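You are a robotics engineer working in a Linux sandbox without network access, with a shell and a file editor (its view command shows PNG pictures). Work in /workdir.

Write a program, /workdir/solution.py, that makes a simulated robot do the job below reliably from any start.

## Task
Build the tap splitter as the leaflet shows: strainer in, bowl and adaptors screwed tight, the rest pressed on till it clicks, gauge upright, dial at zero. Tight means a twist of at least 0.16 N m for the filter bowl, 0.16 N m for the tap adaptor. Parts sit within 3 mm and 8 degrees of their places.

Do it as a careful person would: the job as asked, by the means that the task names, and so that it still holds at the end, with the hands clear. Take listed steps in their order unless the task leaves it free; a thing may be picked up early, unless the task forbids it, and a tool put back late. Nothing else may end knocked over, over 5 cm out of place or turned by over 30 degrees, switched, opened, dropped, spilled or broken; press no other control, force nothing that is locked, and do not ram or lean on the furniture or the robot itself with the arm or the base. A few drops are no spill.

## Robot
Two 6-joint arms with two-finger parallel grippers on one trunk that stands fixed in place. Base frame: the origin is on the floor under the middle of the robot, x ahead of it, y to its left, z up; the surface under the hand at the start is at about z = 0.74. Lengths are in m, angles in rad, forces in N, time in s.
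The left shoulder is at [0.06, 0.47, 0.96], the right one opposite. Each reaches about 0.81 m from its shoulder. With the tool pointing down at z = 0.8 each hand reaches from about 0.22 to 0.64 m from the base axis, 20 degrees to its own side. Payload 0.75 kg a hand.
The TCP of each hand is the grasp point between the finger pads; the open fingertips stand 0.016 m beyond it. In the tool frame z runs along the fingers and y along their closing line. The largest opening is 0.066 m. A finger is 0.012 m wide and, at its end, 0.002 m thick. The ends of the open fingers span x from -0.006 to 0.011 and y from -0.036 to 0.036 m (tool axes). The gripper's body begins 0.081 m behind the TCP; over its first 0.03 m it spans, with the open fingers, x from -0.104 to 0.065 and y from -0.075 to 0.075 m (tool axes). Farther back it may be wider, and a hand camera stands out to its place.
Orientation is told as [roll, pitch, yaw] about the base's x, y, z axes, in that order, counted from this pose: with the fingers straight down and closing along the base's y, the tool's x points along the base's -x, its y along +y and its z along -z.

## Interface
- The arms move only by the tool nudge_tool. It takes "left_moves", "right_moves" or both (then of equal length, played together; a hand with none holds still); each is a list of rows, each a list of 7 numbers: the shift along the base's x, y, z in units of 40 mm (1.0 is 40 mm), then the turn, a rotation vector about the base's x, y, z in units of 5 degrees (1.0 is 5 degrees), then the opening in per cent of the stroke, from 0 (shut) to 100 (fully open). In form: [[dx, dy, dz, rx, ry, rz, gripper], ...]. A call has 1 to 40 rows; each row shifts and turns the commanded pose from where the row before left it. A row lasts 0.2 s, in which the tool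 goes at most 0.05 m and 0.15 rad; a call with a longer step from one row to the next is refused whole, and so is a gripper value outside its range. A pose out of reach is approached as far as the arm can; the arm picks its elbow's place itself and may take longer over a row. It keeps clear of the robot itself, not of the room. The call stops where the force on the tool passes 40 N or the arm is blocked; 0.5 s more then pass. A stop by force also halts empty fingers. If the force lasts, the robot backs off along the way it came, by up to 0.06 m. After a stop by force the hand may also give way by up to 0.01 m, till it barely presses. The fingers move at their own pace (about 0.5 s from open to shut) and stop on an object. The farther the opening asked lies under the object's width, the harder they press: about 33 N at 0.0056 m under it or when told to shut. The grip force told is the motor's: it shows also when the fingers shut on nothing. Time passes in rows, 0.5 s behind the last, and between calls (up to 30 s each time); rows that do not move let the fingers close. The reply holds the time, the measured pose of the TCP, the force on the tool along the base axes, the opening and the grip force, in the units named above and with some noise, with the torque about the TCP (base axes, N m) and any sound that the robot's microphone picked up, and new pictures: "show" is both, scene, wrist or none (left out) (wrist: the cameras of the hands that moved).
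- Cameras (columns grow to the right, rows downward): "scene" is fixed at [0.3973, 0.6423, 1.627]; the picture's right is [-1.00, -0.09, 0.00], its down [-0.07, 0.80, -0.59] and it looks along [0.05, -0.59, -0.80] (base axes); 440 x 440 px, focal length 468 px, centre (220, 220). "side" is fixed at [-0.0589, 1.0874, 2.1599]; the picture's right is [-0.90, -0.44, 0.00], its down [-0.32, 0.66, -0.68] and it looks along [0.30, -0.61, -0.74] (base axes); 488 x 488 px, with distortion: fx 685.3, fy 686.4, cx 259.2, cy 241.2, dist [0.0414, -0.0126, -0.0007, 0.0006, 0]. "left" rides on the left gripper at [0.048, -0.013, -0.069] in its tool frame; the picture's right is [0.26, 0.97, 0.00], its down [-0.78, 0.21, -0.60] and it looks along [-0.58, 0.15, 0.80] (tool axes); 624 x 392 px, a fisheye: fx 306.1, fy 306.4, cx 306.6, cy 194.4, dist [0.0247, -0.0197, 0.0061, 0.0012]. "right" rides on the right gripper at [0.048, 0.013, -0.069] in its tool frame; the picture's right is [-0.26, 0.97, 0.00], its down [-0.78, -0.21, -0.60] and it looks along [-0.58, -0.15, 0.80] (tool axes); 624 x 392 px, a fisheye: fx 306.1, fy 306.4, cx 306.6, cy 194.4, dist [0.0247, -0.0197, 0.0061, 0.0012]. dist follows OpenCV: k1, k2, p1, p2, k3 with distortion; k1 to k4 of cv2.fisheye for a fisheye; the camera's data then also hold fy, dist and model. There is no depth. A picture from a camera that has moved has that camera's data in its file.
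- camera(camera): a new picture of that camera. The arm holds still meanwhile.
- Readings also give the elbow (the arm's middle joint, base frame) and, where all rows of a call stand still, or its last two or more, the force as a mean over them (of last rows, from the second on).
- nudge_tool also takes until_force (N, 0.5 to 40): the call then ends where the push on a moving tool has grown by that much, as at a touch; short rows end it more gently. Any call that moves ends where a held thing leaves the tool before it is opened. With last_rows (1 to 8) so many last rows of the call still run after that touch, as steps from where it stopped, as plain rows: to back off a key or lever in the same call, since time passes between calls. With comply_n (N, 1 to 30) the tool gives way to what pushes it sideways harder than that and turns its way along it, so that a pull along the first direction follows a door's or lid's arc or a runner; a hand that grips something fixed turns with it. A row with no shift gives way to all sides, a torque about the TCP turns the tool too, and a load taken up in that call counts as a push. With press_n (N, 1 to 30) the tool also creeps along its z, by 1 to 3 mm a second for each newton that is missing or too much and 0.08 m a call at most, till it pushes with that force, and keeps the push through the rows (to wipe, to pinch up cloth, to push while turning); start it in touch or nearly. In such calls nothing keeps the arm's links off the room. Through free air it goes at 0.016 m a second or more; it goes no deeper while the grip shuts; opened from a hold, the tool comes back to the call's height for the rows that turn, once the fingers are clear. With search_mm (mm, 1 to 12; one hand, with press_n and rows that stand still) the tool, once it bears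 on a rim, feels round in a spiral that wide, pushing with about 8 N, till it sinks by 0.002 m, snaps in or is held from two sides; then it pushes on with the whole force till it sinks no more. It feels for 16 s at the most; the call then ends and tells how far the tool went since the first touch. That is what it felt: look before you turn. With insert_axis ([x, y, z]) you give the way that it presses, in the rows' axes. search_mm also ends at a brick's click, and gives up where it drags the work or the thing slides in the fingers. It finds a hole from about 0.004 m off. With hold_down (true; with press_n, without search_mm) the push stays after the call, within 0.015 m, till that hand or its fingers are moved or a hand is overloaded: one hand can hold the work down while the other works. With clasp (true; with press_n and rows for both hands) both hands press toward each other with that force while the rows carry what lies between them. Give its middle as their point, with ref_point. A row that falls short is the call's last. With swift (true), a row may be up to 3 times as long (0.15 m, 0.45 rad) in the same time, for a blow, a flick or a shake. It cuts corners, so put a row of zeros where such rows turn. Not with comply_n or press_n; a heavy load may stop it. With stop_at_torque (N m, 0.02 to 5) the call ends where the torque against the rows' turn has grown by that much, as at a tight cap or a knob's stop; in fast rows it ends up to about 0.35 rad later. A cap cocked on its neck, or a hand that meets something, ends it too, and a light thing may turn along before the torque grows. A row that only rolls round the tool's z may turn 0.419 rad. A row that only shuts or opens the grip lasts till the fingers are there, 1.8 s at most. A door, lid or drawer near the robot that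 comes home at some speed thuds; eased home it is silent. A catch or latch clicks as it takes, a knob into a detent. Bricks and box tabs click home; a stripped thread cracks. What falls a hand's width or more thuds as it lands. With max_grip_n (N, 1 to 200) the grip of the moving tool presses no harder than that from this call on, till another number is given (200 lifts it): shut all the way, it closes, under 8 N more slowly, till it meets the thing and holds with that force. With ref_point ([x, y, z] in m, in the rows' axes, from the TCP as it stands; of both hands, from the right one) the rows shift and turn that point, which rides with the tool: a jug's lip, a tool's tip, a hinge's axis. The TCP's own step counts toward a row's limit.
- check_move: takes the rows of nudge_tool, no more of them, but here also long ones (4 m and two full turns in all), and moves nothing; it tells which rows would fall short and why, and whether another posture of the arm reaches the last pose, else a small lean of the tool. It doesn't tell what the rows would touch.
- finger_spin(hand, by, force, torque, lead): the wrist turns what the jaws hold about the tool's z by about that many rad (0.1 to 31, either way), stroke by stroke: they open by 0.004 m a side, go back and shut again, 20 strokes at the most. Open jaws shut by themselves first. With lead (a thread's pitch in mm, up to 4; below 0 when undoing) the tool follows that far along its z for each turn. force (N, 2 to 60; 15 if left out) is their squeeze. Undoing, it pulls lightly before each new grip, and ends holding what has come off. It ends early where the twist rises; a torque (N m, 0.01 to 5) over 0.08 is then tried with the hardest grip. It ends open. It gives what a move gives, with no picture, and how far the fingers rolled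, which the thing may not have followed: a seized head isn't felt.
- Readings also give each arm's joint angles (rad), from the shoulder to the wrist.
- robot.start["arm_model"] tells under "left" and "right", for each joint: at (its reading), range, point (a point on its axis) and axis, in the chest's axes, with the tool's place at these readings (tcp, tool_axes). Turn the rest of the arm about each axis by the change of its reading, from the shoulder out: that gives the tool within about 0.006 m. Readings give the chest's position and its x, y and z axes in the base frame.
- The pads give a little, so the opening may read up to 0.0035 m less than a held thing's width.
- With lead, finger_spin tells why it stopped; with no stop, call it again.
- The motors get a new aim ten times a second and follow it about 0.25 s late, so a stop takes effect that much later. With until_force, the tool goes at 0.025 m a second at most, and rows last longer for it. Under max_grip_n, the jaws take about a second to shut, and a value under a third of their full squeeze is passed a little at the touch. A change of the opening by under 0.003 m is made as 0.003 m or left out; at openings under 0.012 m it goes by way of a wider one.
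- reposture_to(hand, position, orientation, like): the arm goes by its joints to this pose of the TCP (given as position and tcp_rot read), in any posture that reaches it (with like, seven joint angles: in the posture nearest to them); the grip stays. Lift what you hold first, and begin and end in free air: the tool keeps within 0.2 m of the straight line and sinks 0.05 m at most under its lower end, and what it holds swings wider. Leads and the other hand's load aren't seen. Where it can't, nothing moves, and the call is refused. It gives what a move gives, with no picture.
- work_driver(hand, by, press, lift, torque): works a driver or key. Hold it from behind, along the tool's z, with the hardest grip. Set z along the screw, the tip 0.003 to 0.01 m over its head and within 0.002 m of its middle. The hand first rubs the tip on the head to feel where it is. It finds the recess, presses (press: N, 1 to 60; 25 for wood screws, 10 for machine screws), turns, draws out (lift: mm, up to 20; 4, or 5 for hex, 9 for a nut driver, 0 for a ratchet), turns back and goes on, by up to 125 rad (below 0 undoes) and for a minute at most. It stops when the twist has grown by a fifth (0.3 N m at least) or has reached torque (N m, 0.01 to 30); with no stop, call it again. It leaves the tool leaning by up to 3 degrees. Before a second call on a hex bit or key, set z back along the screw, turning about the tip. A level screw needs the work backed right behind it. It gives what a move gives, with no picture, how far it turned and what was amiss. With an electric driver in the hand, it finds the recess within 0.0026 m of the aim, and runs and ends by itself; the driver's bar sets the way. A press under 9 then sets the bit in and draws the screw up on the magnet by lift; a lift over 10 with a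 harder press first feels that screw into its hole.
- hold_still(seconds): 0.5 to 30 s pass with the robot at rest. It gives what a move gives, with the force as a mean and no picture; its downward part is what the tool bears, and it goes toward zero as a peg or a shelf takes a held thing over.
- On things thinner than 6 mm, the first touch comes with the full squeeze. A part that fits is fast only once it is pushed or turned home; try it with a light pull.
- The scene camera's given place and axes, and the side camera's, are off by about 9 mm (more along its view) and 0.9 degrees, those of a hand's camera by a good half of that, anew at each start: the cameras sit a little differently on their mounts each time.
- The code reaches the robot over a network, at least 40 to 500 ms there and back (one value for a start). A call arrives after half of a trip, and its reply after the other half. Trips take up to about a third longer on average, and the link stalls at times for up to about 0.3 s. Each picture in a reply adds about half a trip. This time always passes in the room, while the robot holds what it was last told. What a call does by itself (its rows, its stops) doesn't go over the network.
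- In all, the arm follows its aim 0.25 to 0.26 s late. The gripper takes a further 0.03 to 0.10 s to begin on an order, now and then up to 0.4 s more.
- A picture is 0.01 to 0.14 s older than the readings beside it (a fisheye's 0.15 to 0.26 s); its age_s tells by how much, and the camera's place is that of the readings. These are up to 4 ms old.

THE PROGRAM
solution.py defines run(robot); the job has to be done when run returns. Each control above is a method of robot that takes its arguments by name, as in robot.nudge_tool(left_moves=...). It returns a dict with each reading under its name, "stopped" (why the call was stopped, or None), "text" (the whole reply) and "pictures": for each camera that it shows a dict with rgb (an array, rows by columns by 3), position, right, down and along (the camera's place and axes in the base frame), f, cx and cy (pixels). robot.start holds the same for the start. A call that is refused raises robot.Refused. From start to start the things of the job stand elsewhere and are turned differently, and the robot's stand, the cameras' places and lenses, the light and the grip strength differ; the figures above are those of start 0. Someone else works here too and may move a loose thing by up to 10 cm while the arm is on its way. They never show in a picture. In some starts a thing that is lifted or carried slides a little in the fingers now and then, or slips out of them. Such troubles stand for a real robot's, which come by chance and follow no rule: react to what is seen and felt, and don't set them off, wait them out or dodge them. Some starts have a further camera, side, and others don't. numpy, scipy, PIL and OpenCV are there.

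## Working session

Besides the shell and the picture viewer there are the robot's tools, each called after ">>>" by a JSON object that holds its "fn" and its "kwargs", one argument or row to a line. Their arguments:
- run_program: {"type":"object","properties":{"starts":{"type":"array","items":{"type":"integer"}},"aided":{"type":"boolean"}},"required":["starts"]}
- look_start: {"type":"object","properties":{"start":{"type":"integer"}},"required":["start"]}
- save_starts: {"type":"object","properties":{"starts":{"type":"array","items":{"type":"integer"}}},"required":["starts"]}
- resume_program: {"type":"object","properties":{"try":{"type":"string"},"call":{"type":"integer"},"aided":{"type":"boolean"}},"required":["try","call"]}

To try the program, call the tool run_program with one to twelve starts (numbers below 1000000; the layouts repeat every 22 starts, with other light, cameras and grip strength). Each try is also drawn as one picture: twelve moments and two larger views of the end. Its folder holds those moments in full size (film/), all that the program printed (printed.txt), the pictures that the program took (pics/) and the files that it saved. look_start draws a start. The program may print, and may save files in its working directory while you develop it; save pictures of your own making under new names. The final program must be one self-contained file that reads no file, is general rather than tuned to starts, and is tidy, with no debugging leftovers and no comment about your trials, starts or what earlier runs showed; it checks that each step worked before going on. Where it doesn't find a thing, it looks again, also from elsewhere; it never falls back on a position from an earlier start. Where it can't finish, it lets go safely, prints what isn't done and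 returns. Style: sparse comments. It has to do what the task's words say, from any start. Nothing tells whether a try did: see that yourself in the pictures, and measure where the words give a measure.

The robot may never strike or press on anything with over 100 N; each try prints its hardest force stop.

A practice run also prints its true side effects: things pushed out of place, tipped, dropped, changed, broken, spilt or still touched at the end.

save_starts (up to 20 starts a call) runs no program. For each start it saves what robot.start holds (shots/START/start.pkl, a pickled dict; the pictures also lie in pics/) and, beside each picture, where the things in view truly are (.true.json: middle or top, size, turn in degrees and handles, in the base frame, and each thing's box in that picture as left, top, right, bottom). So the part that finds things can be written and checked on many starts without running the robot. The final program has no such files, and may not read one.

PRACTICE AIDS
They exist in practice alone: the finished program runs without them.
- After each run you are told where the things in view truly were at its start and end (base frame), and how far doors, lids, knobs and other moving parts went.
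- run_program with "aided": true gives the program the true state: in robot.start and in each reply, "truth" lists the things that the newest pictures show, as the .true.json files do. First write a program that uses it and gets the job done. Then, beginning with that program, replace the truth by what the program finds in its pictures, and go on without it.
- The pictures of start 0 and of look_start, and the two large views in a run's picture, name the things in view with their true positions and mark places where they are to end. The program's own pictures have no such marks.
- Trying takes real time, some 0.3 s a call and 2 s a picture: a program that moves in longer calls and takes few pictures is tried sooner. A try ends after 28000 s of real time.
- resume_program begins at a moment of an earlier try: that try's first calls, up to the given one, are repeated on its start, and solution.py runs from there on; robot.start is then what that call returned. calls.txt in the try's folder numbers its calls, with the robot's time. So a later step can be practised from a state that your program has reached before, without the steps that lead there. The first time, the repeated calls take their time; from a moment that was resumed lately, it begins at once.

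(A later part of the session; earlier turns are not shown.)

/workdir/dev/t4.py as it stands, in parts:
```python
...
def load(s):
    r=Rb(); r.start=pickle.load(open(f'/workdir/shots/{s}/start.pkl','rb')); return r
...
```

```bash
cd /workdir && cat src/f_bench.py src/g_parts.py
```

```text
# ---------------------------------------------------------------- what is where

# Tool places (x, y, z, yaw, pitch) of the left hand for a survey of its side; the right hand mirrors them.
SURVEY = [(0.61, 0.44, 1.04, -200, 40), (0.31, 0.21, 0.98, -10, 20), (0.46, 0.17, 0.94, -100, 20),
          (0.47, 0.16, 0.96, -140, -30), (0.48, 0.12, 0.99, -180, 40), (0.42, 0.55, 1.02, -100, 10),
          (0.4, 0.47, 0.98, -120, 40)]
PARKED = np.array([0.25, -0.3, 1.9, 0, 1.5, 0.6])
ERRORS = np.r_[[0.015] * 3, 0.01, 0.01, 0.001, [0.025] * 6, [0.006] * 3, [0.01] * 3]
GROUND = (TABLETOP, pose((0, 0, TABLE)))


def mirrored(q, arm):
    return q * [arm.side, 1, 1, arm.side, 1, arm.side]


class Bench:
    """The table with the board and the parts on it, as the hand cameras see it."""

    def __init__(self, robot):
        self.robot = robot
        self.arms = [Arm(robot, hand) for hand in ('left', 'right')]
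        self.sightings, self.errors, self.board = [], np.zeros(39), None

    def shoot(self, arm):
        return Picture(self.robot.camera(camera=arm.hand)['pictures'][arm.hand], arm)

    def sight(self, picture, at, information, of_board):
        """Notes where the camera is as seen from the board or from the fingers."""
        lever = np.eye(6)
        lever[:3, 3:] = np.cross(np.eye(3), at[:3, 3] - picture.eye).T
        frame = np.kron(np.eye(2), at[:3, :3])
        doubt = inv(frame.T @ lever.T @ information @ lever @ frame + np.eye(6))
        doubt += np.diag(np.repeat([3e-4, 1.5e-3] if of_board else [1.5e-4, 1.5e-3], 3) ** 2)
        self.sightings.append((picture.arm, of_board, picture.joints, inv(at) @ picture.pose, np.linalg.cholesky(inv(doubt)).T))

    def calibrate(self):
        """Finds the errors of the arms' stands, joints and cameras, and the board's place, from all sightings."""
        def misfit(x):
            self.board = pose((*x[36:38], TABLE), rot(Z * x[38]))
            rest = [x[:36] / np.tile(ERRORS, 2), (x[36:] - self.errors[36:]) * 0.01]
            for arm, errors in zip(self.arms, (x[:18], x[18:36])):
                arm.correct(errors)
                own = [s[1:] for s in self.sightings if s[0] is arm]
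                if own:
                    of_board, joints, seen, weight = map(np.array, zip(*own))
                    camera = np.where(of_board[:, None, None], inv(self.board) @ arm.tool(joints), np.eye(4)) @ arm.mount
                    miss = np.einsum('nij,nj->ni', weight, between(seen, camera))
                    rest.append((miss / (1 + (miss ** 2).sum(1, keepdims=True) / 100) ** 0.25).ravel())
            return np.concatenate(rest)
        self.errors = least_squares(misfit, self.errors, x_scale=0.01, xtol=1e-4, ftol=1e-4, max_nfev=12).x
        misfit(self.errors)

    def sight_fingers(self, picture):
        picture.refresh()
        at, information, met = fit(picture.fingers, picture.tool, [picture], [], [0.008] * 3 + [0.015] * 3, (40, 25, 12, 6, 3, 2))
        if met > 0.5:
            self.sight(picture, at, information, False)
            self.calibrate()

    def sight_board(self, picture, scene=(GROUND,), span=0.0):
        """Fits the board to the picture, after a search over the span, and calibrates with it if it fits well."""
        picture.refresh()
        at, reaches = self.board, (6, 3, 2)
        if span:
            backdrops, reaches = [picture.backdrop(scene)], (16, 10, 6, 3, 2)
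            turns = range(-180, 180, 10) if span > 0.1 else (-6, -3, 0, 3, 6)
            at = scan(BOARD, [moved(at, np.r_[0, 0, 0, Z * a * DEG]) for a in turns], [picture], backdrops, span, 19, 30)[0]
            at = scan(BOARD, [moved(at, np.r_[0, 0, 0, Z * a * DEG]) for a in range(-6, 7, 2)], [picture], backdrops, span / 8, 7, 40)[0]
        at, information, met = fit(BOARD, at, [picture], scene, [0.03] * 3 + [0.06] * 3, reaches)
        if met > 0.58:
            self.sight(picture, at, information, True)
            self.calibrate()
        return met > 0.58

    def park(self, arm):
        arm.follow([mirrored(PARKED, arm)])

    def survey(self):
        """Takes pictures of both sides of the table and calibrates the arms on the board."""
        self.errors[36] = 0.5
        for arm in self.arms:
            self.sight_fingers(Picture(self.robot.start['pictures'][arm.hand], arm))
            arm.begin(mirrored(PARKED, arm))
            arm.grip = 35
            arm.follow([arm.planned] * 4)
            self.sight_fingers(self.shoot(arm))
            arm.grip = 100
        pictures = []
        for arm in self.arms:
            for x, y, z, yaw, pitch in SURVEY:
                q = backward(inv(arm.shoulder) @ pose((x, y * arm.side, z), rot(Z * arm.side * yaw * DEG) @ rot(Y * pitch * DEG) @ DOWN))
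                arm.follow([q, q, q])
                pictures.append(self.shoot(arm))
            self.park(arm)
        waiting = pictures[1:] + pictures[:1]
        for span in (0.2, 0.06):
            for picture in list(waiting):
                known = sum(s[1] for s in self.sightings if s[0] is picture.arm)
                if self.sight_board(picture, span=span if not any(s[1] for s in self.sightings) else 0.06 if known < 4 else 0.02):
                    waiting.remove(picture)
        for picture in pictures:
            picture.refresh()
        return pictures


COUNTS = dict(strainer=1, bowl=1, adaptor=3, handle=3, dial=1, gauge=1, connector=1, sprinkler=1, nozzle=1)
# Telling colours of each kind, with their heights over the table.
SIGNS = dict(strainer=[(RED, 48), (RED, 10)], bowl=[(GLASS, 25)], adaptor=[(GREY, 16)], handle=[(RED, 12)],
             dial=[(ORANGE, 14)], gauge=[(WHITE, 30), (BRASS, 22)], connector=[(LIME, 16)], sprinkler=[(BLUE, 30)],
             nozzle=[(ORANGE, 18)])
KEYED = dict(handle=np.pi, dial=2 * np.pi, gauge=2 * np.pi)
ON_TABLE = [0.01, 0.01, 3e-4, 2e-3, 2e-3, 0.5]


def rests(kind):
    """The poses in which a part can lie on the table, with its middle over the origin."""
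    shape, tilts = SHAPES[kind], np.arange(-1, 182) * DEG
    heights = -((shape.corners - shape.middle) @ spin(0, tilts)[:, 2, :3].T).min(0)
    stable = [i for i in range(1, 182) if heights[i] <= heights[max(i - 15, 0):i + 16].min()]
    return [pose((0, 0, TABLE + heights[i])) @ spin(0, tilts[i]) @ pose(-shape.middle) for i in stable]


RESTS = {kind: rests(kind)[:2] if kind == 'strainer' else rests(kind) for kind in SHAPES}


class Part:
    def __init__(self, kind, at=None, score=0.0):
        self.kind, self.shape, self.pose, self.score = kind, SHAPES[kind], at, score

    @property
    def middle(self):
        return apply(self.pose, self.shape.middle)


def judge(shape, at, pictures, backdrops):
    """The share of the shape's visible area whose colours speak for it."""
    support, area = sum(p.evidence(shape, at, b) for p, b in zip(pictures, backdrops))[:, 0]
    return support / (area + 0.5 * shape.radius ** 2)


def examine(kind, spot, pictures, backdrops, scene):
    """The part of this kind that best explains what the pictures show at a spot of the table."""
    shape, poses = SHAPES[kind], []
    for rest in RESTS[kind]:
        period = KEYED.get(kind, 0) if abs(rest[2, 2]) > 0.99 else 2 * np.pi
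        poses += [pose((*spot[:2], 0)) @ spin(2, a) @ rest for a in np.arange(0, period + 1e-3 * (not period), 22.5 * DEG)]
    best = Part(kind)
    for at in scan(shape, poses, pictures, backdrops, 0.018, 10)[:3]:
        at, _, met = fit(shape, at, pictures, scene, ON_TABLE, (5, 3, 2))
        score = judge(shape, at, pictures, backdrops) * met ** 0.5
        if score > best.score:
            best = Part(kind, at, score)
    return best


def search(wanted, pictures, scene):
    """Parts of the wanted kinds (a list, with repeats) that the pictures show and the scene lacks."""
    backdrops = [p.backdrop(scene) for p in pictures]
    grid = np.stack(np.meshgrid(np.arange(0.22, 0.86, 0.004), np.arange(-0.72, 0.72, 0.004), TABLE, indexing='ij'), -1)[:, :, 0]
    candidates = []
    for kind in sorted(set(wanted)):
        heat = 0
        for colour, height in SIGNS[kind]:
            votes, seen = map(np.array, zip(*[p.votes(grid + Z * height * MM, colour, b) for p, b in zip(pictures, backdrops)]))
            share = votes.sum(0) / (seen.sum(0) + 1)
            heat = np.maximum(heat, ndimage.gaussian_filter(share, 1.3) - ndimage.gaussian_filter(share, 8))
        peaks = np.argwhere((heat == ndimage.maximum_filter(heat, 11)) & (heat > 0.1))
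        for i, j in sorted(peaks, key=lambda p: -heat[tuple(p)])[:wanted.count(kind) + (6 if kind == 'strainer' else 3)]:
            views = seen[:, max(i - 3, 0):i + 4, max(j - 3, 0):j + 4].mean((1, 2)) ** 2 / [norm(p.eye - grid[i, j]) for p in pictures]
            chosen = [k for k in np.argsort(-views)[:3] if views[k] > 0]
            candidates.append(examine(kind, grid[i, j], [pictures[k] for k in chosen], [backdrops[k] for k in chosen], scene))
            candidates[-1].heat = heat[i, j]
    found = []
    for part in sorted(candidates, key=lambda p: -p.score):
        if (part.score > 0.3 and sum(p.kind == part.kind for p in found) < wanted.count(part.kind)
                and all(norm(p.middle - part.middle) > 0.025 for p in found)):
            found.append(part)
    search.candidates = candidates
    return found
```

```bash
cd /workdir && cat src/h_plan.py src/i_work.py
```

```text
# ---------------------------------------------------------------- grasps and routes

# Heights and widths (mm) at which each kind can be gripped.
GRIPS = dict(strainer=[(44, 19.6), (33, 19)], bowl=[(44, 39.4), (30, 39.4)], adaptor=[(9, 32.9)], handle=[(11, 17.6)],
             dial=[(10.5, 41)], gauge=[(23, 44.5)], connector=[(37, 27.3), (15, 29.2)], sprinkler=[(45, 46.2), (16, 30)],
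             nozzle=[(41, 25.4), (15, 29.4)])
PAD = np.array([3.6, 0, 8]) * MM
SLACK, APPROACH, WALL = 0.016, 0.05, 0.85
SPOTS = ([(0.33, y) for y in (0, 0.07, -0.07, 0.16, -0.16, 0.26, -0.26)]
         + [(x, s * y) for s in (1, -1) for x, y in ((0.34, 0.37), (0.43, 0.33), (0.44, 0.45), (0.53, 0.4), (0.52, 0.53))])


@functools.lru_cache()
def grasps(kind):
    """Tool poses in a part's axes, in groups that its symmetry makes alike, and the width that each group grips.

    Each comes with an eased pose, for standing the part up from a tilt that it will right by itself."""
    shape, period = SHAPES[kind], KEYED.get(kind)
    alike = spin(2, np.arange(0, 2 * np.pi - 1e-6, period or 15 * DEG))
    found = []
    for (height, width), turn in itertools.product(GRIPS[kind], np.arange(0, period or 0.1, 15 * DEG)):
        if kind == 'handle' and abs(turn - np.pi / 2) < 0.01:
            width = 43.6
        for pitch in np.arange(-135, 136, 7.5) * DEG:
            ease = np.sign(pitch) * np.clip(abs(pitch) - 40 * DEG, 0, (6 if shape.middle[2] > 0.022 else 18) * DEG)
            grasp, eased = (spin(2, turn) @ pose(Z * (height * MM + rise)) @ spin(1, a) @ pose(r=DOWN) @ pose(-PAD)
                            for a, rise in ((pitch, 0), (pitch - ease, 0.014 * np.sin(abs(ease)))))
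            if shape.distance(apply(grasp, np.r_[finger_points(width * MM), BODY]), 0.01).min() > -1.2 * MM:
                found.append((alike @ grasp, alike @ eased, width * MM))
    return [np.array(column) for column in zip(*found)]


def forearm(arm, q):
    elbow = arm.base @ spin(2, q[:, 0]) @ spin(1, q[:, 1]) @ pose((0.06, 0, 0.3)) @ spin(1, q[:, 2])
    return elbow[:, None, :3, 3] + np.linspace(0.06, 0.3, 7)[:, None] * elbow[:, None, :3, 2]


def clearance(arm, q, opening, scene, load=None, within=0.03):
    """For rows of joint angles: how near the arm comes to the table or to anything else in the scene."""
    q = np.reshape(q, (-1, 6))
    tools, fingers = arm.tool(q), finger_points(opening)
    own = np.concatenate([fingers, BODY * [1, -arm.side, 1]] + ([] if load is None else [apply(load[1], load[0].corners[::2])]))
    points = np.concatenate([np.einsum('nij,mj->nmi', tools[:, :3, :3], own) + tools[:, None, :3, 3], forearm(arm, q)], 1)
    padding = np.zeros(points.shape[1])
    padding[len(fingers):len(fingers) + len(BODY)], padding[len(own):] = 0.002, 0.04
    gaps = np.minimum(points[..., 2] - TABLE + 0.003, WALL - points[..., 0])
    for shape, at in scene:
        gaps = np.minimum(gaps, shape.distance(apply(inv(at), points.reshape(-1, 3)), within + 0.04).reshape(gaps.shape))
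    return np.minimum((gaps - padding).min(1), within)


def route(arm, goal, scene, load=None):
    """Joint angles to pass on the way to the goal, with as little lift as keeps the arm well clear."""
    start, opening = arm.planned, max(arm.opening, arm.grip / 100 * STROKE)
    lifts = [np.array([0, -a, b, 0, a - b, 0]) for a, b in ((0.08, 0), (0.16, 0), (0.3, 0.1), (0.5, 0.3), (0.7, 0.45))]
    ways = ([[goal]] + [[start + lift, goal + lift, goal] for lift in lifts]
            + [[start + lifts[2], mirrored(PARKED, arm), goal + lifts[2], goal]])
    ends = clearance(arm, [start, goal], opening, scene, load)
    best = (-np.inf, None)
    for way in ways:
        way = [np.clip(q, LOWEST, HIGHEST) for q in way[:-1]] + [goal]
        path = np.concatenate([np.linspace(a, b, int(abs(b - a).max() / 0.06) + 3) for a, b in zip([start] + way, way)])
        places = arm.tool(path)[:, :3, 3]
        needed = np.minimum(0.025, np.minimum(ends[0] + 0.2 * norm(places - places[0], axis=1),
                                              ends[1] + 0.2 * norm(places - places[-1], axis=1)))
        spare = (clearance(arm, path, opening, scene, load) - needed).min()
        if spare > -0.003:
            return way
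        best = max(best, (spare, way), key=lambda b: b[0])
    return best[1]


def straight(arm, start, goal, step=0.012):
    move = between(start, goal)
    count = int(max(norm(move[:3]) / step, norm(move[3:]) / 0.12)) + 1
    return list(arm.solve(np.array([moved(start, move * (k + 1) / count) for k in range(count)])))


def withdrawn(tool, distance=APPROACH):
    """The tool drawn back from a grasp, between straight up and along its fingers."""
    return shifted(tool, distance * unit(Z - tool[:3, 2]))


class Planner:
    """Finds the cheapest chain of grasps and set-downs that brings a part to its seat."""

    def __init__(self, arms, part, seat, scene, held=None, staged=False):
        self.arms, self.part, self.scene = arms, part, scene
        self.grasps, self.eased, self.widths = grasps(part.kind)
        if held:
            own = [self.grasps[0] @ inv(self.grasps[0, 0]) @ inv(held.grasp)]
            self.grasps, self.eased, self.widths = np.r_[self.grasps, own], np.r_[self.eased, own], np.r_[self.widths, held.width]
        self.start = (arms.index(held.arm), len(self.widths) - 1) if held else None
        self.places = np.array([seat, part.pose] + (self.stages() if staged else []))
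        self.standing = (self.places[:, 2, 2] > 0.99) & (np.arange(len(self.places)) > 1)
        self.costs = np.stack([self.rough(arm) for arm in arms], 1)
        self.checked = np.zeros(self.costs.shape, bool)
        if held:
            self.costs[1] = np.inf

    def stages(self):
        kind, places = self.part.kind, []
        tilt = angle(self.part.pose[:3, 2], Z)
        free = [s for s in SPOTS if all(shape.distance(apply(inv(at), [(*s, TABLE + 0.01)]), 0.1)[0] > 0.055 for shape, at in self.scene)]
        for rest in RESTS[kind]:
            own = angle(rest[:3, 2], Z)
            if own < 0.1 or 1.2 < own < 2.1 and tilt > 0.5:
                turns = np.arange(0, 2 * np.pi if own > 0.1 else KEYED.get(kind, 0.1), 30 * DEG)
                places += [pose((*spot, 0)) @ spin(2, turn) @ rest for spot in free for turn in turns]
        return places

    def tool(self, place, group, member):
        return self.places[place] @ np.where(self.standing[place, None, None], self.eased[group, member], self.grasps[group, member])

    def rough(self, arm):
        """Costs by place, group of grasps and member, from reach and lean alone."""
        down, eased = (-np.einsum('pj,gmj->pgm', self.places[:, 2, :3], g[..., :3, 2]) for g in (self.grasps, self.eased))
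        down, ease = np.where(self.standing[:, None, None], eased, down), self.standing[:, None, None] * (eased - down)
        sideways = abs(np.einsum('pj,gmj->pgm', self.places[:, 2, :3], self.grasps[..., :3, 1]))
        chosen = np.nonzero((down > np.cos(61 * DEG)) & (sideways < 0.55))
        tools = self.tool(*chosen)
        room = np.minimum(leeway(arm.solve(tools)), leeway(arm.solve(pose(Z * APPROACH) @ tools)) + 0.02)
        lean = np.arccos(np.minimum(down[chosen], 1)) / (45 * DEG)
        costs = np.full(down.shape, np.inf)
        costs[chosen] = np.where(room > 0.03, 0.04 / np.maximum(room, 0.03) + 3 * sideways[chosen] + 4 * ease[chosen]
                                 + np.where(chosen[0] == 0, 3 * lean + 8 * lean ** 3, lean ** 2), np.inf)
        return costs

    def check(self, node):
        """The cost of the nearness to other things at one grasp."""
        place, side, group, member = node
        arm, tool = self.arms[side], self.tool(place, group, member)
        tools = [tool, withdrawn(tool, 0.02), withdrawn(tool)]
        if place == 0 and self.part.kind in SCREWED:
            tools += [self.places[0] @ spin(2, -a * DEG) @ self.grasps[group, member] for a in (25, 50, 75)]
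        q = arm.solve(np.array(tools))
        gap = clearance(arm, q, min(self.widths[group] + SLACK, STROKE), self.scene).min()
        return np.inf if gap < 0.002 or leeway(q).min() < 0.01 else (0.004 / gap) ** 2

    def solve(self, steps):
        """A list of (arm, tool at the pick or None if held, place, grasp there, width), or None."""
        for _ in range(1500):
            costs = self.costs.min(3)
            holding, lying = [costs[0]], []
            for _ in range(steps - 1):
                lying.append((costs + holding[-1]).min((1, 2)) + 5)
                lying[-1][:2] = np.inf
                holding.append((costs + lying[-1][:, None, None]).min(0))
            totals = np.array(holding) + (costs[1] if self.start is None else np.inf)
            if self.start:
                totals[:, self.start[0], self.start[1]] = np.array(holding)[:, self.start[0], self.start[1]]
            left, *hold = np.unravel_index(totals.argmin(), totals.shape)
            self.total, nodes, place = totals.min(), [], 1
            if self.total == np.inf:
                return None
            for left in range(left, -1, -1):
                goal = (costs[:, hold[0], hold[1]] + lying[left - 1]).argmin() if left else 0
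                nodes += [(p, *hold, self.costs[p, hold[0], hold[1]].argmin()) for p in (place, goal)]
                if left:
                    place, hold = goal, np.unravel_index((costs[goal] + holding[left - 1]).argmin(), costs.shape[1:])
            fresh = {n for n in nodes[bool(self.start):] if not self.checked[n]}
            for node in fresh:
                self.costs[node] += self.check(node)
                self.checked[node] = True
            if not fresh:
                return [Move(self.arms[a[1]], self.grasps[a[2:]], self.tool(b[0], *b[2:]), self.places[b[0]], self.widths[a[2]], b[0] == 0)
                        for a, b in zip(nodes[::2], nodes[1::2])]
        return None


Move = collections.namedtuple('Move', 'arm grasp tool place width final')
SCREWED = ('bowl', 'adaptor')


def plan(arms, part, seat, scene, held=None):
    """The next move that brings the part toward its seat, or None."""
    planner = Planner(arms, part, seat, scene, held)
    moves = planner.solve(1)
    if planner.total > 8 or not moves:
        planner = Planner(arms, part, seat, scene, held, True)
        moves = planner.solve(4) or moves
    plan.last = planner, moves
    return moves and moves[0]


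# ---------------------------------------------------------------- handling

Held = collections.namedtuple('Held', 'arm grasp width')
IN_HAND = [0.004, 0.001, 0.004, 0.03, 0.15, 0.06]


class Builder(Bench):
    def __init__(self, robot):
        super().__init__(robot)
        self.leaflet, self.parts, self.active = None, [], None

    def scene(self, *left_out):
        return [(BOARD, self.board), (LEAFLET, self.leaflet)] + [(p.shape, p.pose) for p in self.parts if p not in left_out]

    def take_stock(self):
        pictures = self.survey()
        views, scene = [pictures[i] for i in (0, 4, 7, 11)], [GROUND, (BOARD, self.board)]
        backdrops = [p.backdrop(scene) for p in views]
        at = scan(LEAFLET, [pose((0.68, self.board[1, 3], TABLE), rot(Z * a * DEG)) for a in range(-120, -59, 10)], views, backdrops, 0.15, 21, 50)[0]
        at = scan(LEAFLET, [moved(at, np.r_[0, 0, 0, Z * a * DEG]) for a in range(-6, 7, 3)], views, backdrops, 0.02, 9, 60)[0]
        self.leaflet = fit(LEAFLET, at, views, scene, [0.03, 0.03, 1e-4, 1e-4, 1e-4, 0.1], (12, 6, 3))[0]
        self.parts = search([kind for kind, n in COUNTS.items() for _ in range(n)], pictures, [GROUND] + self.scene())

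    def way(self, arm, tool, part=None, grasp=None):
        """The route to a tool pose, once the other arm is out of the way."""
        if self.active not in (arm, None):
            self.active.follow(route(self.active, mirrored(PARKED, self.active), self.scene(part)))
        self.active, arm.trim = arm, np.zeros(6)
        return route(arm, arm.solve(tool), self.scene(part), part and (part.shape, grasp))

    def go(self, arm, tool, part=None, grasp=None):
        way = self.way(arm, tool, part, grasp)
        return arm.follow(way + way[-1:])

    def glide(self, arm, goal, pace=0.3, **options):
        way = straight(arm, arm.tool(arm.planned), goal)
        return arm.follow(way + way[-1:], pace, **options)

    def clasp(self, arm, opening, **options):
        arm.grip = float(np.clip(100 * opening / STROKE, 0, 100))
        return arm.follow([arm.planned] * 2, **options)

    def relocate(self, part, picture):
        """Fits a lying part anew. Tells whether it is still there."""
        scene = [GROUND] + self.scene(part)
        at, _, met = fit(part.shape, part.pose, [picture], scene, ON_TABLE, (10, 5, 3, 2))
        score = judge(part.shape, at, [picture], [picture.backdrop(scene)]) * met ** 0.5
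        print('  relocate', part.kind, (between(part.pose, at) * [1e3, 1e3, 1e3, 57, 57, 57]).round(1), round(met, 2), round(score, 2))
        if score > 0.3:
            part.pose = at
        return score > 0.3

    def in_hand(self, part, grasp, picture):
        """The part's pose in the tool's axes, as the picture shows it."""
        scene = [GROUND] + self.scene(part)
        centre = pose(apply(inv(grasp), PAD))
        at, _, met = fit(part.shape, picture.tool @ grasp, [picture], scene, IN_HAND, (16, 8, 4, 2, 2), picture.tool[:3, :3])
        score = judge(part.shape, at, [picture], [picture.backdrop(scene)]) * met ** 0.5
        seen = inv(picture.tool) @ at
        print('  in hand', part.kind, (between(grasp @ centre, seen @ centre) * [1e3, 1e3, 1e3, 57, 57, 57]).round(1), round(met, 2), round(score, 2))
        return seen if score > 0.3 else None

    def pick(self, part, move, force=200):
        arm = move.arm
        arm.grip = min(100, 100 * (move.width + SLACK) / STROKE)
        self.go(arm, withdrawn(part.pose @ move.grasp))
        if not self.relocate(part, self.shoot(arm)):
            return None
        tool = part.pose @ move.grasp
        near = withdrawn(tool, 0.03)
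        arm.settle(near, unit(tool[:3, 3] - near[:3, 3]), 1.5 * MM)
        self.glide(arm, tool)
        print('  pick miss', (between(tool, arm.tool()) * [1e3, 1e3, 1e3, 57, 57, 57]).round(1))
        self.clasp(arm, 0, max_grip_n=force)
        grasp = inv(arm.tool()) @ part.pose
        print('  grip', arm.opening, move.width, arm.reply[arm.hand + '_grip_force'])
        self.glide(arm, shifted(tool, Z * APPROACH), 0.5)
        return self.in_hand(part, grasp, self.shoot(arm))

    def set_down(self, part, move, grasp):
        """Puts the held part on the table as the move says, and lets go."""
        arm = move.arm
        tool = shifted(move.tool, Z * (TABLE - apply(move.tool @ grasp, part.shape.corners)[:, 2].min()))
        way = self.way(arm, shifted(tool, Z * APPROACH), part, grasp)
        arm.settle(shifted(tool, Z * 0.015), route=way, tolerance=2.5 * MM)
        self.glide(arm, shifted(tool, -Z * 0.002), 0.15)
        at = arm.tool() @ grasp
        print('  set down', (between(tool, arm.tool()) * [1e3, 1e3, 1e3, 57, 57, 57]).round(1), angle(at[:3, 2], move.place[:3, 2]) / DEG)
        part.pose = pose(at[:3, 3], rot(swing(at[:3, 2], move.place[:3, 2])) @ at[:3, :3])
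        part.pose[2, 3] = move.place[2, 3]
        self.clasp(arm, move.width + SLACK)
        self.glide(arm, withdrawn(tool), 0.4)
        return self.relocate(part, self.shoot(arm))
```

```bash
cd /workdir && cat dev/mk.sh dev/logged.py dev/xlib.py dev/x3.py dev/x4.py dev/core.py dev/replay.py dev/t4.py dev/t12.py dev/t13.py dev/show.py; ls runs runs/015_start0 runs/016_start0; ls /tmp/*.pkl
```

```text
#!/bin/bash
cd /workdir; cat src/*.py "$@" dev/logged.py > solution.py; python3 -m py_compile solution.py


import pickle, time, traceback, os, copy
np.set_printoptions(precision=2, suppress=True, linewidth=200)
class Logged:
    def __init__(self, robot):
        self.robot, self.start, self.Refused, self.log, self.base = robot, robot.start, robot.Refused, [], 0
    def __getattr__(self, name):
        def call(**kw):
            r = getattr(self.robot, name)(**kw)
            keep = dict(r)
            if r.get('pictures'):
                keep['pictures'] = {k: {a: b for a, b in v.items() if a != 'rgb'} for k, v in r['pictures'].items()}
            self.log.append((name, kw, keep))
            extra = [l for l in r['text'].split('\n') if 'heard' in l or 'sound' in l.lower() or 'click' in l]
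            if r.get('stopped') or extra: print('   [%d]' % (self.base + len(self.log)), r.get('stopped'), extra)
            return r
        return call
    def dump(self):
        pickle.dump((self.start, self.log), open('log.pkl', 'wb'))
import io
class _P(pickle.Pickler):
    def persistent_id(self, o):
        if isinstance(o, Logged): return 'robot'
        if isinstance(o, type) and globals().get(o.__name__) is o and o.__name__[0].isupper() and o.__name__ != 'Rotation': return 'c:' + o.__name__
        if isinstance(o, Shape):
            for k, v in list(SHAPES.items()) + [('BOARD', BOARD), ('LEAFLET', LEAFLET)]:
                if v is o: return 's:' + k
class _U(pickle.Unpickler):
    def persistent_load(self, k):
        return LOG if k == 'robot' else globals()[k[2:]] if k[0] == 'c' or k[2:].isupper() else SHAPES[k[2:]]
def checkpoint(b, extra=None):
    n = LOG.base + len(LOG.log)
    with open('state%d.pkl' % n, 'wb') as f: _P(f).dump((b, extra))
    print('checkpoint', n)
def restore(run, n):
    LOG.base = n
    return _U(open('/workdir/runs/%s/state%d.pkl' % (run, n), 'rb')).load()
_main = run
def run(robot):
    global LOG
    LOG = Logged(robot)
    try:
        _main(LOG)
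    finally:
        LOG.dump()
        print('cpu', round(time.process_time()))


def f6(v): return (v * [1e3, 1e3, 1e3, 57.3, 57.3, 57.3]).round(1)
def fetch(b, part, seat, force=200):
    for _ in range(5):
        move = plan(b.arms, part, seat, b.scene(part))
        print(part.kind, move.arm.hand, move.final, angle((part.pose @ move.grasp)[:3, 2], -Z) / DEG, angle(move.tool[:3, 2], -Z) / DEG)
        grasp = b.pick(part, move, force)
        if grasp is None: return None, None
        if move.final: return move, grasp
        b.set_down(part, move, grasp)
def hover(b, part, move, grasp, seat, above):
    arm = move.arm
    at = move.tool @ grasp
    at = pose(seat[:3, 3], rot(swing(at[:3, 2], Z)) @ at[:3, :3]) if part.kind not in KEYED else min([seat @ spin(2, a) for a in np.arange(0, 6.2, KEYED[part.kind])], key=lambda s: norm(between(s, at)[3:]))
    tool = at @ inv(grasp)
    way = b.way(arm, shifted(tool, Z * (above + .03)), part, grasp)
    arm.settle(shifted(tool, Z * above), route=way)
    return tool


def f6(v): return (v * [1e3, 1e3, 1e3, 57.3, 57.3, 57.3]).round(1)
def fetch(b, part, seat, force=200):
    for _ in range(5):
        move = plan(b.arms, part, seat, b.scene(part))
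        print(part.kind, move.arm.hand, move.final, angle((part.pose @ move.grasp)[:3, 2], -Z) / DEG, angle(move.tool[:3, 2], -Z) / DEG)
        grasp = b.pick(part, move, force)
        if grasp is None: return None, None
        if move.final: return move, grasp
        b.set_down(part, move, grasp)
def hover(b, part, move, grasp, seat, above):
    arm = move.arm
    at = move.tool @ grasp
    at = pose(seat[:3, 3], rot(swing(at[:3, 2], Z)) @ at[:3, :3]) if part.kind not in KEYED else min([seat @ spin(2, a) for a in np.arange(0, 6.2, KEYED[part.kind])], key=lambda s: norm(between(s, at)[3:]))
    tool = at @ inv(grasp)
    way = b.way(arm, shifted(tool, Z * (above + .03)), part, grasp)
    arm.settle(shifted(tool, Z * above), route=way)
    return tool
def run(robot):
    b = Builder(robot)
    b.take_stock()
    checkpoint(b)
    part = [p for p in b.parts if p.kind == 'strainer'][0]
    seat = b.board @ pose(np.r_[FILTER, 50] * MM)
    move, grasp = fetch(b, part, seat, 12); arm = move.arm
    tool = hover(b, part, move, grasp, seat, .016)
    for d in (8, 0, -4):
        b.glide(arm, shifted(tool, Z * d * MM), .15)
        print(d, f6(between(tool, arm.tool())), arm.reply['left_contact_force'])
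    b.clasp(arm, 0.035); part.pose = seat
    b.glide(arm, shifted(tool, Z * .05))
    part = [p for p in b.parts if p.kind == 'bowl'][0]
    seat = b.board @ pose(np.r_[FILTER, 51] * MM)
    move, grasp = fetch(b, part, seat); arm = move.arm
    tool = hover(b, part, move, grasp, seat, .056)
    b.in_hand(part, grasp, b.shoot(arm))
    arm.settle(shifted(tool, Z * .018))
    b.in_hand(part, grasp, b.shoot(arm))
    checkpoint(b, (part, move, grasp, tool))
    for d in (12, 8, 4, 0, -4):
        b.glide(arm, shifted(tool, Z * d * MM), .15)
        print(d, f6(between(tool, arm.tool())), arm.reply['left_contact_force'])
    b.in_hand(part, grasp, b.shoot(arm))
    checkpoint(b, (part, move, grasp, tool))
def run(robot):
    b, (part, move, grasp, tool) = restore('015_start0', 81)
    arm = move.arm
    base = arm.tool() @ grasp
    axis = pose(base[:3, 3]); t0 = inv(axis) @ arm.tool()
    print(arm.joints)
    total = 0
    for stroke in range(7):
        z = arm.tool()[2, 3] - (axis @ t0)[2, 3]
        q = arm.joints
        a0 = heading((arm.tool() @ inv(t0))[:3, 0]) / DEG
        for a in (20, 40, 60, 80, 100):
            arm.follow(straight(arm, arm.tool(arm.planned), shifted(axis @ spin(2, -a * DEG) @ t0, Z * (z - .006))) , 0.6)
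            e = between(axis @ spin(2, -a * DEG) @ t0, arm.tool())
            print(total + a, f6(e), arm.reply['left_contact_force'], arm.reply['left_ft_torque'], arm.opening)
            if abs(e[5]) > 4 * DEG: return
        total += 100
        z = arm.tool()[2, 3] - (axis @ t0)[2, 3]
        b.glide(arm, shifted(axis @ spin(2, -100 * DEG) @ t0, Z * z))
        b.clasp(arm, 0.056)
        arm.follow([arm.solve(shifted(axis @ spin(2, -a * DEG) @ t0, Z * z)) for a in range(90, -1, -10)])
        b.clasp(arm, 0)
import sys,glob,pickle,time; sys.path.insert(0,'/workdir/dev')
import base
from show import sheet
__name__0=__name__
for _f in sorted(glob.glob('/workdir/src/*.py')): exec(compile(open(_f).read(),_f,'exec'))
np.set_printoptions(precision=2,suppress=True,linewidth=170)
from core import *
from t4 import draw
import json,os
class Replay:
    """plays a logged try back, whatever is asked"""
    class Refused(Exception): pass
    def __init__(self,name):
        self.dir=sorted(glob.glob(f'/workdir/runs/{name}'))[0]
        self.start,self.log=pickle.load(open(self.dir+'/log.pkl','rb')); self.i=0
        files=[f for f in sorted(glob.glob(self.dir+'/pics/*.png'),key=lambda f:int(os.path.basename(f).split('_')[0])) if not os.path.basename(f).startswith('000')]
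        k=0
        for n,kw,r in self.log:
            for cam,p in sorted((r.get('pictures') or {}).items()):
                p['file']=files[k]; assert cam in files[k],(cam,files[k]); k+=1
    def reply(self,i):
        n,kw,r=self.log[i]; r=dict(r)
        if r.get('pictures'): r['pictures']={c:dict(p,rgb=cv2.imread(p['file'])[:,:,::-1].copy()) for c,p in r['pictures'].items()}
        return r
    def __getattr__(self,name):
        def call(**kw):
            assert self.log[self.i][0]==name,(self.i,name,self.log[self.i][0])
            self.i+=1; return self.reply(self.i-1)
        return call
    def rest(self,bench):
        """all later pictures"""
        out=[]
        for i in range(self.i,len(self.log)):
            n,kw,_=self.log[i]; r=self.reply(i)
            if n=='camera':
                arm=[a for a in bench.arms if a.hand==kw['camera']]
                if arm: out.append(Picture(r['pictures'][arm[0].hand],arm[0])); out[-1].call=i+1
            elif 'left_position' in r:
                for a in bench.arms: a.take(r)
        return out
def truth(s):
    seen={}
    for f in glob.glob(f'/workdir/shots/{s}/pics/*.true.json'):
        for t in json.load(open(f))['things']: seen[(t['name'],tuple(t['centre']))]=t
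    return list(seen.values())
from core import *
class Rb: pass
def load(s):
    r=Rb(); r.start=pickle.load(open(f'/workdir/shots/{s}/start.pkl','rb')); return r
def draw(p,items,gam=.6,scale=1):
    im=(255*np.clip(p.rgb*.65,0,1)**gam).astype(np.uint8)[:,:,::-1].copy(); im=cv2.resize(im,None,fx=scale,fy=scale,interpolation=cv2.INTER_CUBIC)
    for shape,at in items:
        P=apply(at,shape.outline(apply(inv(at),p.eye))[0]); uv,ok=p.project(P); d=norm(P-p.eye,axis=1)
        ok&=cast(items+[(p.fingers,p.tool)]*(not any(s is p.fingers for s,_ in items)),p.eye,unit(P-p.eye))[0]>d-.0006
        for q in (uv[ok]+.5)*scale-.5: cv2.circle(im,tuple((q*16).round().astype(int)),9,(255,0,255),-1,cv2.LINE_AA,4)
    return im
if __name__=='__main__':
  ims=[]; TB=(TABLETOP,pose((0,0,TABLE)))
  for s in range(0,22):
    r=load(s)
    for h in ('left','right'):
        a=Arm(r,h); p=Picture(r.start['pictures'][h],a); t0=time.time()
        at,H,met=fit(p.fingers,p.tool,[p],[],[.008]*3+[.012]*3,(40,25,12,6,3,2),prior=p.tool)
        a.mount=inv(at)@p.pose; p.refresh(); e=between(a.stated_mount,a.mount); t1=time.time()
        b=[p.backdrop([TB])]
        c=scan(BOARD,[pose((.5,0,TABLE),rot(Z*y*DEG)) for y in range(-180,180,10)],[p],b,.12,13,30)
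        c=scan(BOARD,[moved(c[0],np.r_[0,0,0,0,0,y*DEG]) for y in range(-6,7,3)],[p],b,.016,9,40)
        B,H,m2=fit(BOARD,c[0],[p],[TB],[.03]*3+[.06]*3,(16,10,6,3,2))
        print(s,h,e[:3]*1e3,e[3:]/DEG,round(met,2),'board',B[:3,3]*1e3,rotvec(B[:3,:3]@rot(Z*np.pi/2))/DEG,round(m2,2),round(t1-t0,2),round(time.time()-t1,2))
        if s in (2,10,14,15,9,17): ims.append(draw(p,[(BOARD,B),(p.fingers,p.tool)]))
  sheet(ims,'/workdir/view/v.png',3,.85)
from replay import *
NAME={'mesh strainer':'strainer','filter bowl':'bowl','tap adaptor':'adaptor','valve handle':'handle','timer dial':'dial','pressure gauge':'gauge','hose connector':'connector','sprinkler head':'sprinkler','spray nozzle':'nozzle'}
def leaflet(b,pics):
    scene=[GROUND,(BOARD,b.board)]
    use=[pics[i] for i in (0,4,7,11)]
    bd=[p.backdrop(scene) for p in use]
    at=scan(LEAFLET,[pose((.68,b.board[1,3],TABLE),rot(Z*a*DEG)) for a in range(-110,-69,10)],use,bd,.15,21,50)[0]
    at=scan(LEAFLET,[moved(at,np.r_[0,0,0,0,0,a*DEG]) for a in range(-6,7,3)],use,bd,.02,9,60)[0]
    return fit(LEAFLET,at,use,scene,[.03,.03,1e-4,1e-4,1e-4,.1],(12,6,3))[0]
if __name__=='__main__':
  print({k:[round(angle(r[:3,2],Z)/DEG) for r in v] for k,v in RESTS.items()})
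  for s in map(int,sys.argv[1:]):
    b,pics,extra=pickle.load(open(f'/tmp/b{s}.pkl','rb')); t0=time.time()
    scene=[GROUND,(BOARD,b.board),(LEAFLET,leaflet(b,pics))]
    found=search([k for k,n in COUNTS.items() for _ in range(n)],pics,scene)
    print('start',s,len(found),round(time.time()-t0,1))
    for t in truth(s):
        if t['name'] not in NAME: continue
        c=[p for p in search.candidates if p.pose is not None and p.kind==NAME[t['name']] and norm(p.middle-t['centre'])<.03]
        if not c: print('  MISSING',t); continue
        p=max(c,key=lambda p:p.score)
        if p not in found or p.kind=='strainer' or p.score<.5: print('  ',p.kind.ljust(9),'*' if p in found else 'NO',(p.middle-t['centre'])*1e3,'score %.2f heat %.2f'%(p.score,p.heat),'tilt',round(angle(p.pose[:3,2],Z)/DEG),t['tilt'],'yaw',round(heading(p.pose[:3,2 if t['tilt']>20 else 0])/DEG),t['yaw'])
    T=np.array([t['centre'] for t in truth(s)])
    print('  rejected',[(p.kind,float(round(p.score,2)),float(round(p.heat,2)),bool(norm(T-p.middle,axis=1).min()<.03)) for p in search.candidates if p not in found and p.score>.3])
from t12 import *
from t4 import load
STEPS=([('strainer',FILTER,40),('bowl',FILTER,51)]+[('adaptor',o,49.5) for o in OUTLETS]+[('handle',v,47.5) for v in VALVES]+[('gauge',POST,55),('dial',TIMER,52.5)]+[(k,o,66) for k,o in zip(('connector','sprinkler','nozzle'),OUTLETS)])
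if __name__=='__main__':
  for s in map(int,sys.argv[1:]):
    try: board,leaf,found=pickle.load(open(f'/tmp/f{s}.pkl','rb'))
    except Exception:
        b,pics,extra=pickle.load(open(f'/tmp/b{s}.pkl','rb')); leaf=leaflet(b,pics); board=b.board
        found=[(p.kind,p.pose) for p in search([k for k,n in COUNTS.items() for _ in range(n)],pics,[GROUND,(BOARD,board),(LEAFLET,leaf)])]
        pickle.dump((board,leaf,found),open(f'/tmp/f{s}.pkl','wb'))
    r=load(s); arms=[Arm(r,h) for h in ('left','right')]
    parts=[Part(*f) for f in found]; done=[]
    print('start',s,board[1,3].round(3))
    for kind,xy,z in STEPS:
        part=[p for p in parts if p.kind==kind and p not in done][0]; seat=board@pose(np.r_[xy,z]*MM); t0=time.time()
        scene=[(BOARD,board),(LEAFLET,leaf)]+[(p.shape,p.pose) for p in parts if p is not part]
        plan(arms,part,seat,scene); pl,moves=plan.last
        at=part.pose; txt=''
        for m in moves or []:
            txt+=' | %s %d->%d h%d %s'%(m.arm.hand[0],angle((at@m.grasp)[:3,2],-Z)/DEG,angle(m.tool[:3,2],-Z)/DEG,round(apply(m.grasp,PAD)[2]*1e3),'' if m.final else apply(m.place,part.shape.middle)[:2]); at=m.place
        print('  ',kind.ljust(9),part.middle[:2],'%.1f'%pl.total,txt,'%.1fs'%(time.time()-t0),pl.checked.sum())
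        part.pose=seat; done.append(part)
import sys,cv2,numpy as np,glob,os
def sheet(files,out,cols=2,scale=1.0,rot=False,crop=None,label=True):
    ims=[]
    for f in files:
        im=cv2.imread(f) if isinstance(f,str) else f
        if crop: im=im[crop[1]:crop[3],crop[0]:crop[2]]
        if rot: im=im[::-1,::-1]
        im=cv2.resize(np.ascontiguousarray(im),None,fx=scale,fy=scale,interpolation=cv2.INTER_CUBIC if scale>1 else cv2.INTER_AREA)
        if label and isinstance(f,str): cv2.putText(im,os.path.basename(f)[:-4],(3,14),0,0.5,(0,255,255),1)
        ims.append(im)
    H=max(i.shape[0] for i in ims); W=max(i.shape[1] for i in ims)
    ims=[np.pad(i,((0,H-i.shape[0]),(0,W-i.shape[1]),(0,0))) for i in ims]
    while len(ims)%cols: ims.append(ims[0]*0)
    cv2.imwrite(out,np.vstack([np.hstack(ims[i:i+cols]) for i in range(0,len(ims),cols)]))
if __name__=='__main__':
    import argparse
    a=argparse.ArgumentParser(); a.add_argument('run'); a.add_argument('ids',nargs='*'); a.add_argument('-c',type=int,default=2); a.add_argument('-s',type=float,default=1); a.add_argument('-r',action='store_true'); a.add_argument('-x',type=int,nargs=4); a.add_argument('-o',default='/workdir/view/v.png')
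    a=a.parse_args()
    d=sorted(glob.glob(f'/workdir/runs/{a.run}*'))[0]
    fs=[f for i in a.ids for f in sorted(glob.glob(f'{d}/pics/{i.zfill(3) if i.isdigit() else i}*.png'))]
    sheet(fs,a.o,a.c,a.s,a.r,a.x)
runs:
002_start1
004_start0
005_start0
006_start0
007_start0
008_start0
009_start0
010_start0
010_start13
010_start15
010_start17
010_start2
010_start9
011_start0
012_start0
013_start0
014_start0
015_start0
016_start0

runs/015_start0:
calls.txt
film
film.png
log.pkl
pics
printed.txt
solution.py
state36.pkl
state75.pkl
state81.pkl

runs/016_start0:
calls.txt
film
film.png
log.pkl
pics
printed.txt
solution.py
/tmp/b0.pkl
/tmp/b13.pkl
/tmp/b15.pkl
/tmp/b17.pkl
/tmp/b2.pkl
/tmp/b9.pkl
/tmp/f0.pkl
/tmp/f13.pkl
/tmp/f2.pkl
/tmp/f9.pkl
/tmp/grip.pkl
```

View /workdir/start0/pics/000_scene.png

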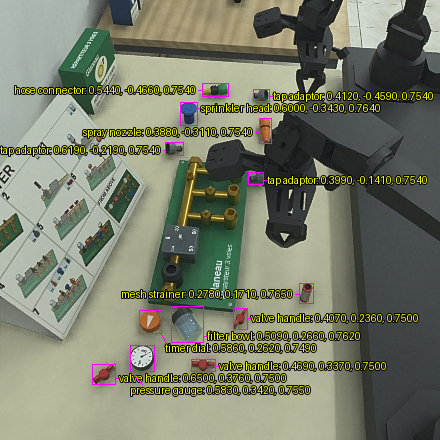

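```bash
cd /workdir && cat runs/016_start0/printed.txt; cat runs/015_start0/printed.txt | tail -50; python3 - <<'E'
import json
for t in json.load(open('shots/0/pics/000_scene.true.json'))['things']: print(t)
E
```

```text
[-0.54  0.91  0.85 -0.01  1.34 -2.68]
20 [-0.8 -0.8 -0.  -0.1  0.1 -0. ] [-15.5, 8.8, 7.0] [-0.12, 0.09, 0.09] 0.0418
40 [-1.6 -1.1 -0.4  0.1  0.5 -0.3] [-20.9, 10.3, 6.1] [-0.06, -0.29, 0.04] 0.0418
60 [-2.4 -1.1 -0.6 -0.1  0.6 -0.1] [-29.3, 14.8, 5.9] [0.23, -0.02, 0.07] 0.0416
80 [-3.  -0.6 -1.   0.1  0.4 -0. ] [-31.5, 15.6, 5.1] [0.05, -0.22, 0.06] 0.0416
100 [-3.3 -0.1 -1.1  0.4  0.9 -0.1] [-33.4, 19.4, 7.0] [-0.33, -0.23, 0.03] 0.0416
120 [-0.6 -2.   0.7  0.   0.1 -0. ] [-26.8, 13.9, 5.9] [-0.08, -0.6, 0.11] 0.0409
140 [-1.9 -2.2  0.5 -0.1  0.2 -0. ] [-27.4, 14.8, 5.5] [-0.04, -0.01, 0.07] 0.0409
160 [-3.1 -2.3  0.4 -0.1  0.5 -0.3] [-31.3, 15.4, 4.6] [-0.26, -0.56, 0.09] 0.0409
180 [-3.9 -1.3  0.2  0.   0.8 -0.3] [-35.1, 17.6, 6.4] [-0.18, -0.25, 0.07] 0.0407
   [95] stopped in row 3 (left hand): the force on the tool passed its limit at 40 N (the readings are from after the stop); the commanded pose is now the measured one []
200 [-5.2  0.   0.1  0.3  1.  14.4] [19.9, -11.4, 6.7] [-0.03, 0.16, -0.11] 0.0407
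cpu 0
checkpoint 36
strainer left True 7.662390402931424 7.499999999999999
  relocate strainer [-0.1 -0.3 -0.5 -0.1 -0.  15.3] 0.72 0.34
   settle [ 0.3  0.3 -1.4  0.1 -0.1 -0.1]
  pick miss [0.7 0.3 0.6 0.3 0.1 0.2]
  grip 0.0189 0.019600000000000003 9.6
  in hand strainer [-0.   0.   0.3  0.  -0.4  0. ] 0.66 0.35
   settle [-1.5 -0.1 -4.7  0.2  0.1 -0.2]
   settle [-0.8  0.7 -0.2  0.2  0.1 -0.1]
   settle [ 0.3  0.1 -0.5 -0.3 -0.   0.2]
8 [ 0.7  0.7  9.9  0.1 -0.   0.4] [1.2, -2.4, 6.6]
0 [ 2.4 -0.6  8.5 -0.3 -0.6  0.3] [2.2, -2.1, 11.5]
-4 [ 1.4 -0.3 -1.8 -0.1 -0.2  0.3] [5.2, -4.5, 5.8]
bowl left False 46.70922332682156 40.0
  relocate bowl [-0.4 -1.8 -0.6  0.   0.   0.8] 0.45 0.4
   settle [ 0.6 -0.8 -2.1  0.2  0.2 -0.1]
  pick miss [-0.5  0.6 -0.7  0.2  0.3 -0.1]
  grip 0.042 0.0394 32.5
  in hand bowl [ 0.  -0.5 -3.1  0.   1.4  0.2] 0.68 0.48
   settle [ 0.1 -1.8 -1.9 -0.   0.  -0.4]
  set down [-0.7 -0.6 -0.  -0.   0.1 -0.1] 3.6967442434563216
  relocate bowl [ 0.1  0.1  0.8 -0.1 -0.   1. ] 0.71 0.55
bowl left True 0.10270353101256348 0.0
  relocate bowl [ 1.8 -3.1  0.2  0.2  0.1 -6. ] 0.55 0.43
   settle [-0.4 -0.  -1.  -0.1  0.2 -0.1]
  pick miss [-0.5 -0.3  0.  -0.1  0.3 -0.1]
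  grip 0.0418 0.0394 33.1
  in hand bowl [ 0.3 -0.1  2.8 -0.4 -2.7 -0. ] 0.55 0.42
   settle [-1.1 -0.4 -5.4 -0.1  0.5  0.1]
   settle [-0.5 -0.2  0.1  0.2  0.2 -0. ]
  in hand bowl [-1.3  0.8  1.1  0.9  2.2  0. ] 0.47 0.38
   settle [-0.3 -0.8 -0.1  0.  -0.2 -0.4]
  in hand bowl [-1.   0.8  0.9  1.1  2.3  0. ] 0.46 0.35
checkpoint 75
12 [ 0.2  0.5 11.   0.2 -0.1 -0.4] [-3.7, 2.8, 3.4]
8 [ 0.1  1.  10.3  0.3 -0.1 -0.2] [-6.4, 3.1, 6.1]
4 [ 0.5  0.5 10.1  0.2 -0.3 -0.1] [-0.6, -0.6, 10.4]
0 [ 1.8 -2.4  8.3 -0.3 -0.8 -0.2] [-1.2, -0.8, 9.3]
-4 [ 1.9 -2.4  8.2 -0.4 -0.8 -0.2] [8.9, -6.1, 16.4]
  in hand bowl [ 0.4 -0.   0.2 -0.8 -2.7 -0.3] 0.51 0.38
checkpoint 81
cpu 23
{'name': 'mesh strainer', 'centre': [0.278, 0.171, 0.765], 'size': [0.02, 0.02, 0.05], 'yaw': -138.0, 'tilt': 0, 'foot_top_z': [0.74, 0.79], 'box': [299, 283, 313, 303]}
{'name': 'filter bowl', 'centre': [0.509, 0.266, 0.762], 'size': [0.043, 0.043, 0.056], 'yaw': 129.0, 'tilt': 90, 'foot_top_z': [0.74, 0.783], 'box': [171, 306, 203, 342]}
{'name': 'tap adaptor', 'centre': [0.399, -0.141, 0.754], 'size': [0.033, 0.033, 0.04], 'yaw': 8.0, 'tilt': 112, 'foot_top_z': [0.731, 0.777], 'box': [248, 172, 263, 184]}
{'name': 'tap adaptor', 'centre': [0.619, -0.219, 0.754], 'size': [0.033, 0.033, 0.04], 'yaw': -152.0, 'tilt': 112, 'foot_top_z': [0.731, 0.777], 'box': [165, 142, 183, 155]}
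{'name': 'tap adaptor', 'centre': [0.412, -0.459, 0.754], 'size': [0.033, 0.033, 0.04], 'yaw': -61.0, 'tilt': 112, 'foot_top_z': [0.727, 0.781], 'box': [253, 89, 269, 101]}
{'name': 'valve handle', 'centre': [0.65, 0.376, 0.75], 'size': [0.044, 0.018, 0.021], 'yaw': -132.0, 'tilt': 0, 'foot_top_z': [0.74, 0.761], 'box': [92, 364, 115, 384]}
{'name': 'valve handle', 'centre': [0.407, 0.236, 0.75], 'size': [0.044, 0.018, 0.021], 'yaw': -118.0, 'tilt': 0, 'foot_top_z': [0.74, 0.761], 'box': [233, 308, 247, 329]}
{'name': 'valve handle', 'centre': [0.469, 0.337, 0.75], 'size': [0.044, 0.018, 0.021], 'yaw': -176.0, 'tilt': 0, 'foot_top_z': [0.74, 0.761], 'box': [191, 359, 215, 371]}
{'name': 'timer dial', 'centre': [0.586, 0.262, 0.749], 'size': [0.042, 0.042, 0.018], 'yaw': -3.0, 'tilt': 0, 'foot_top_z': [0.74, 0.757], 'box': [139, 310, 161, 333]}
{'name': 'pressure gauge', 'centre': [0.583, 0.342, 0.755], 'size': [0.044, 0.044, 0.03], 'yaw': -9.0, 'tilt': 0, 'foot_top_z': [0.74, 0.77], 'box': [130, 345, 154, 371]}
{'name': 'hose connector', 'centre': [0.544, -0.466, 0.754], 'size': [0.03, 0.03, 0.072], 'yaw': 16.0, 'tilt': 93, 'foot_top_z': [0.738, 0.771], 'box': [202, 83, 228, 96]}
{'name': 'sprinkler head', 'centre': [0.6, -0.343, 0.764], 'size': [0.046, 0.046, 0.049], 'yaw': -8.0, 'tilt': 0, 'foot_top_z': [0.74, 0.789], 'box': [180, 102, 197, 125]}
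{'name': 'spray nozzle', 'centre': [0.388, -0.311, 0.754], 'size': [0.03, 0.03, 0.074], 'yaw': 97.0, 'tilt': 95, 'foot_top_z': [0.736, 0.772], 'box': [259, 118, 271, 143]}
```

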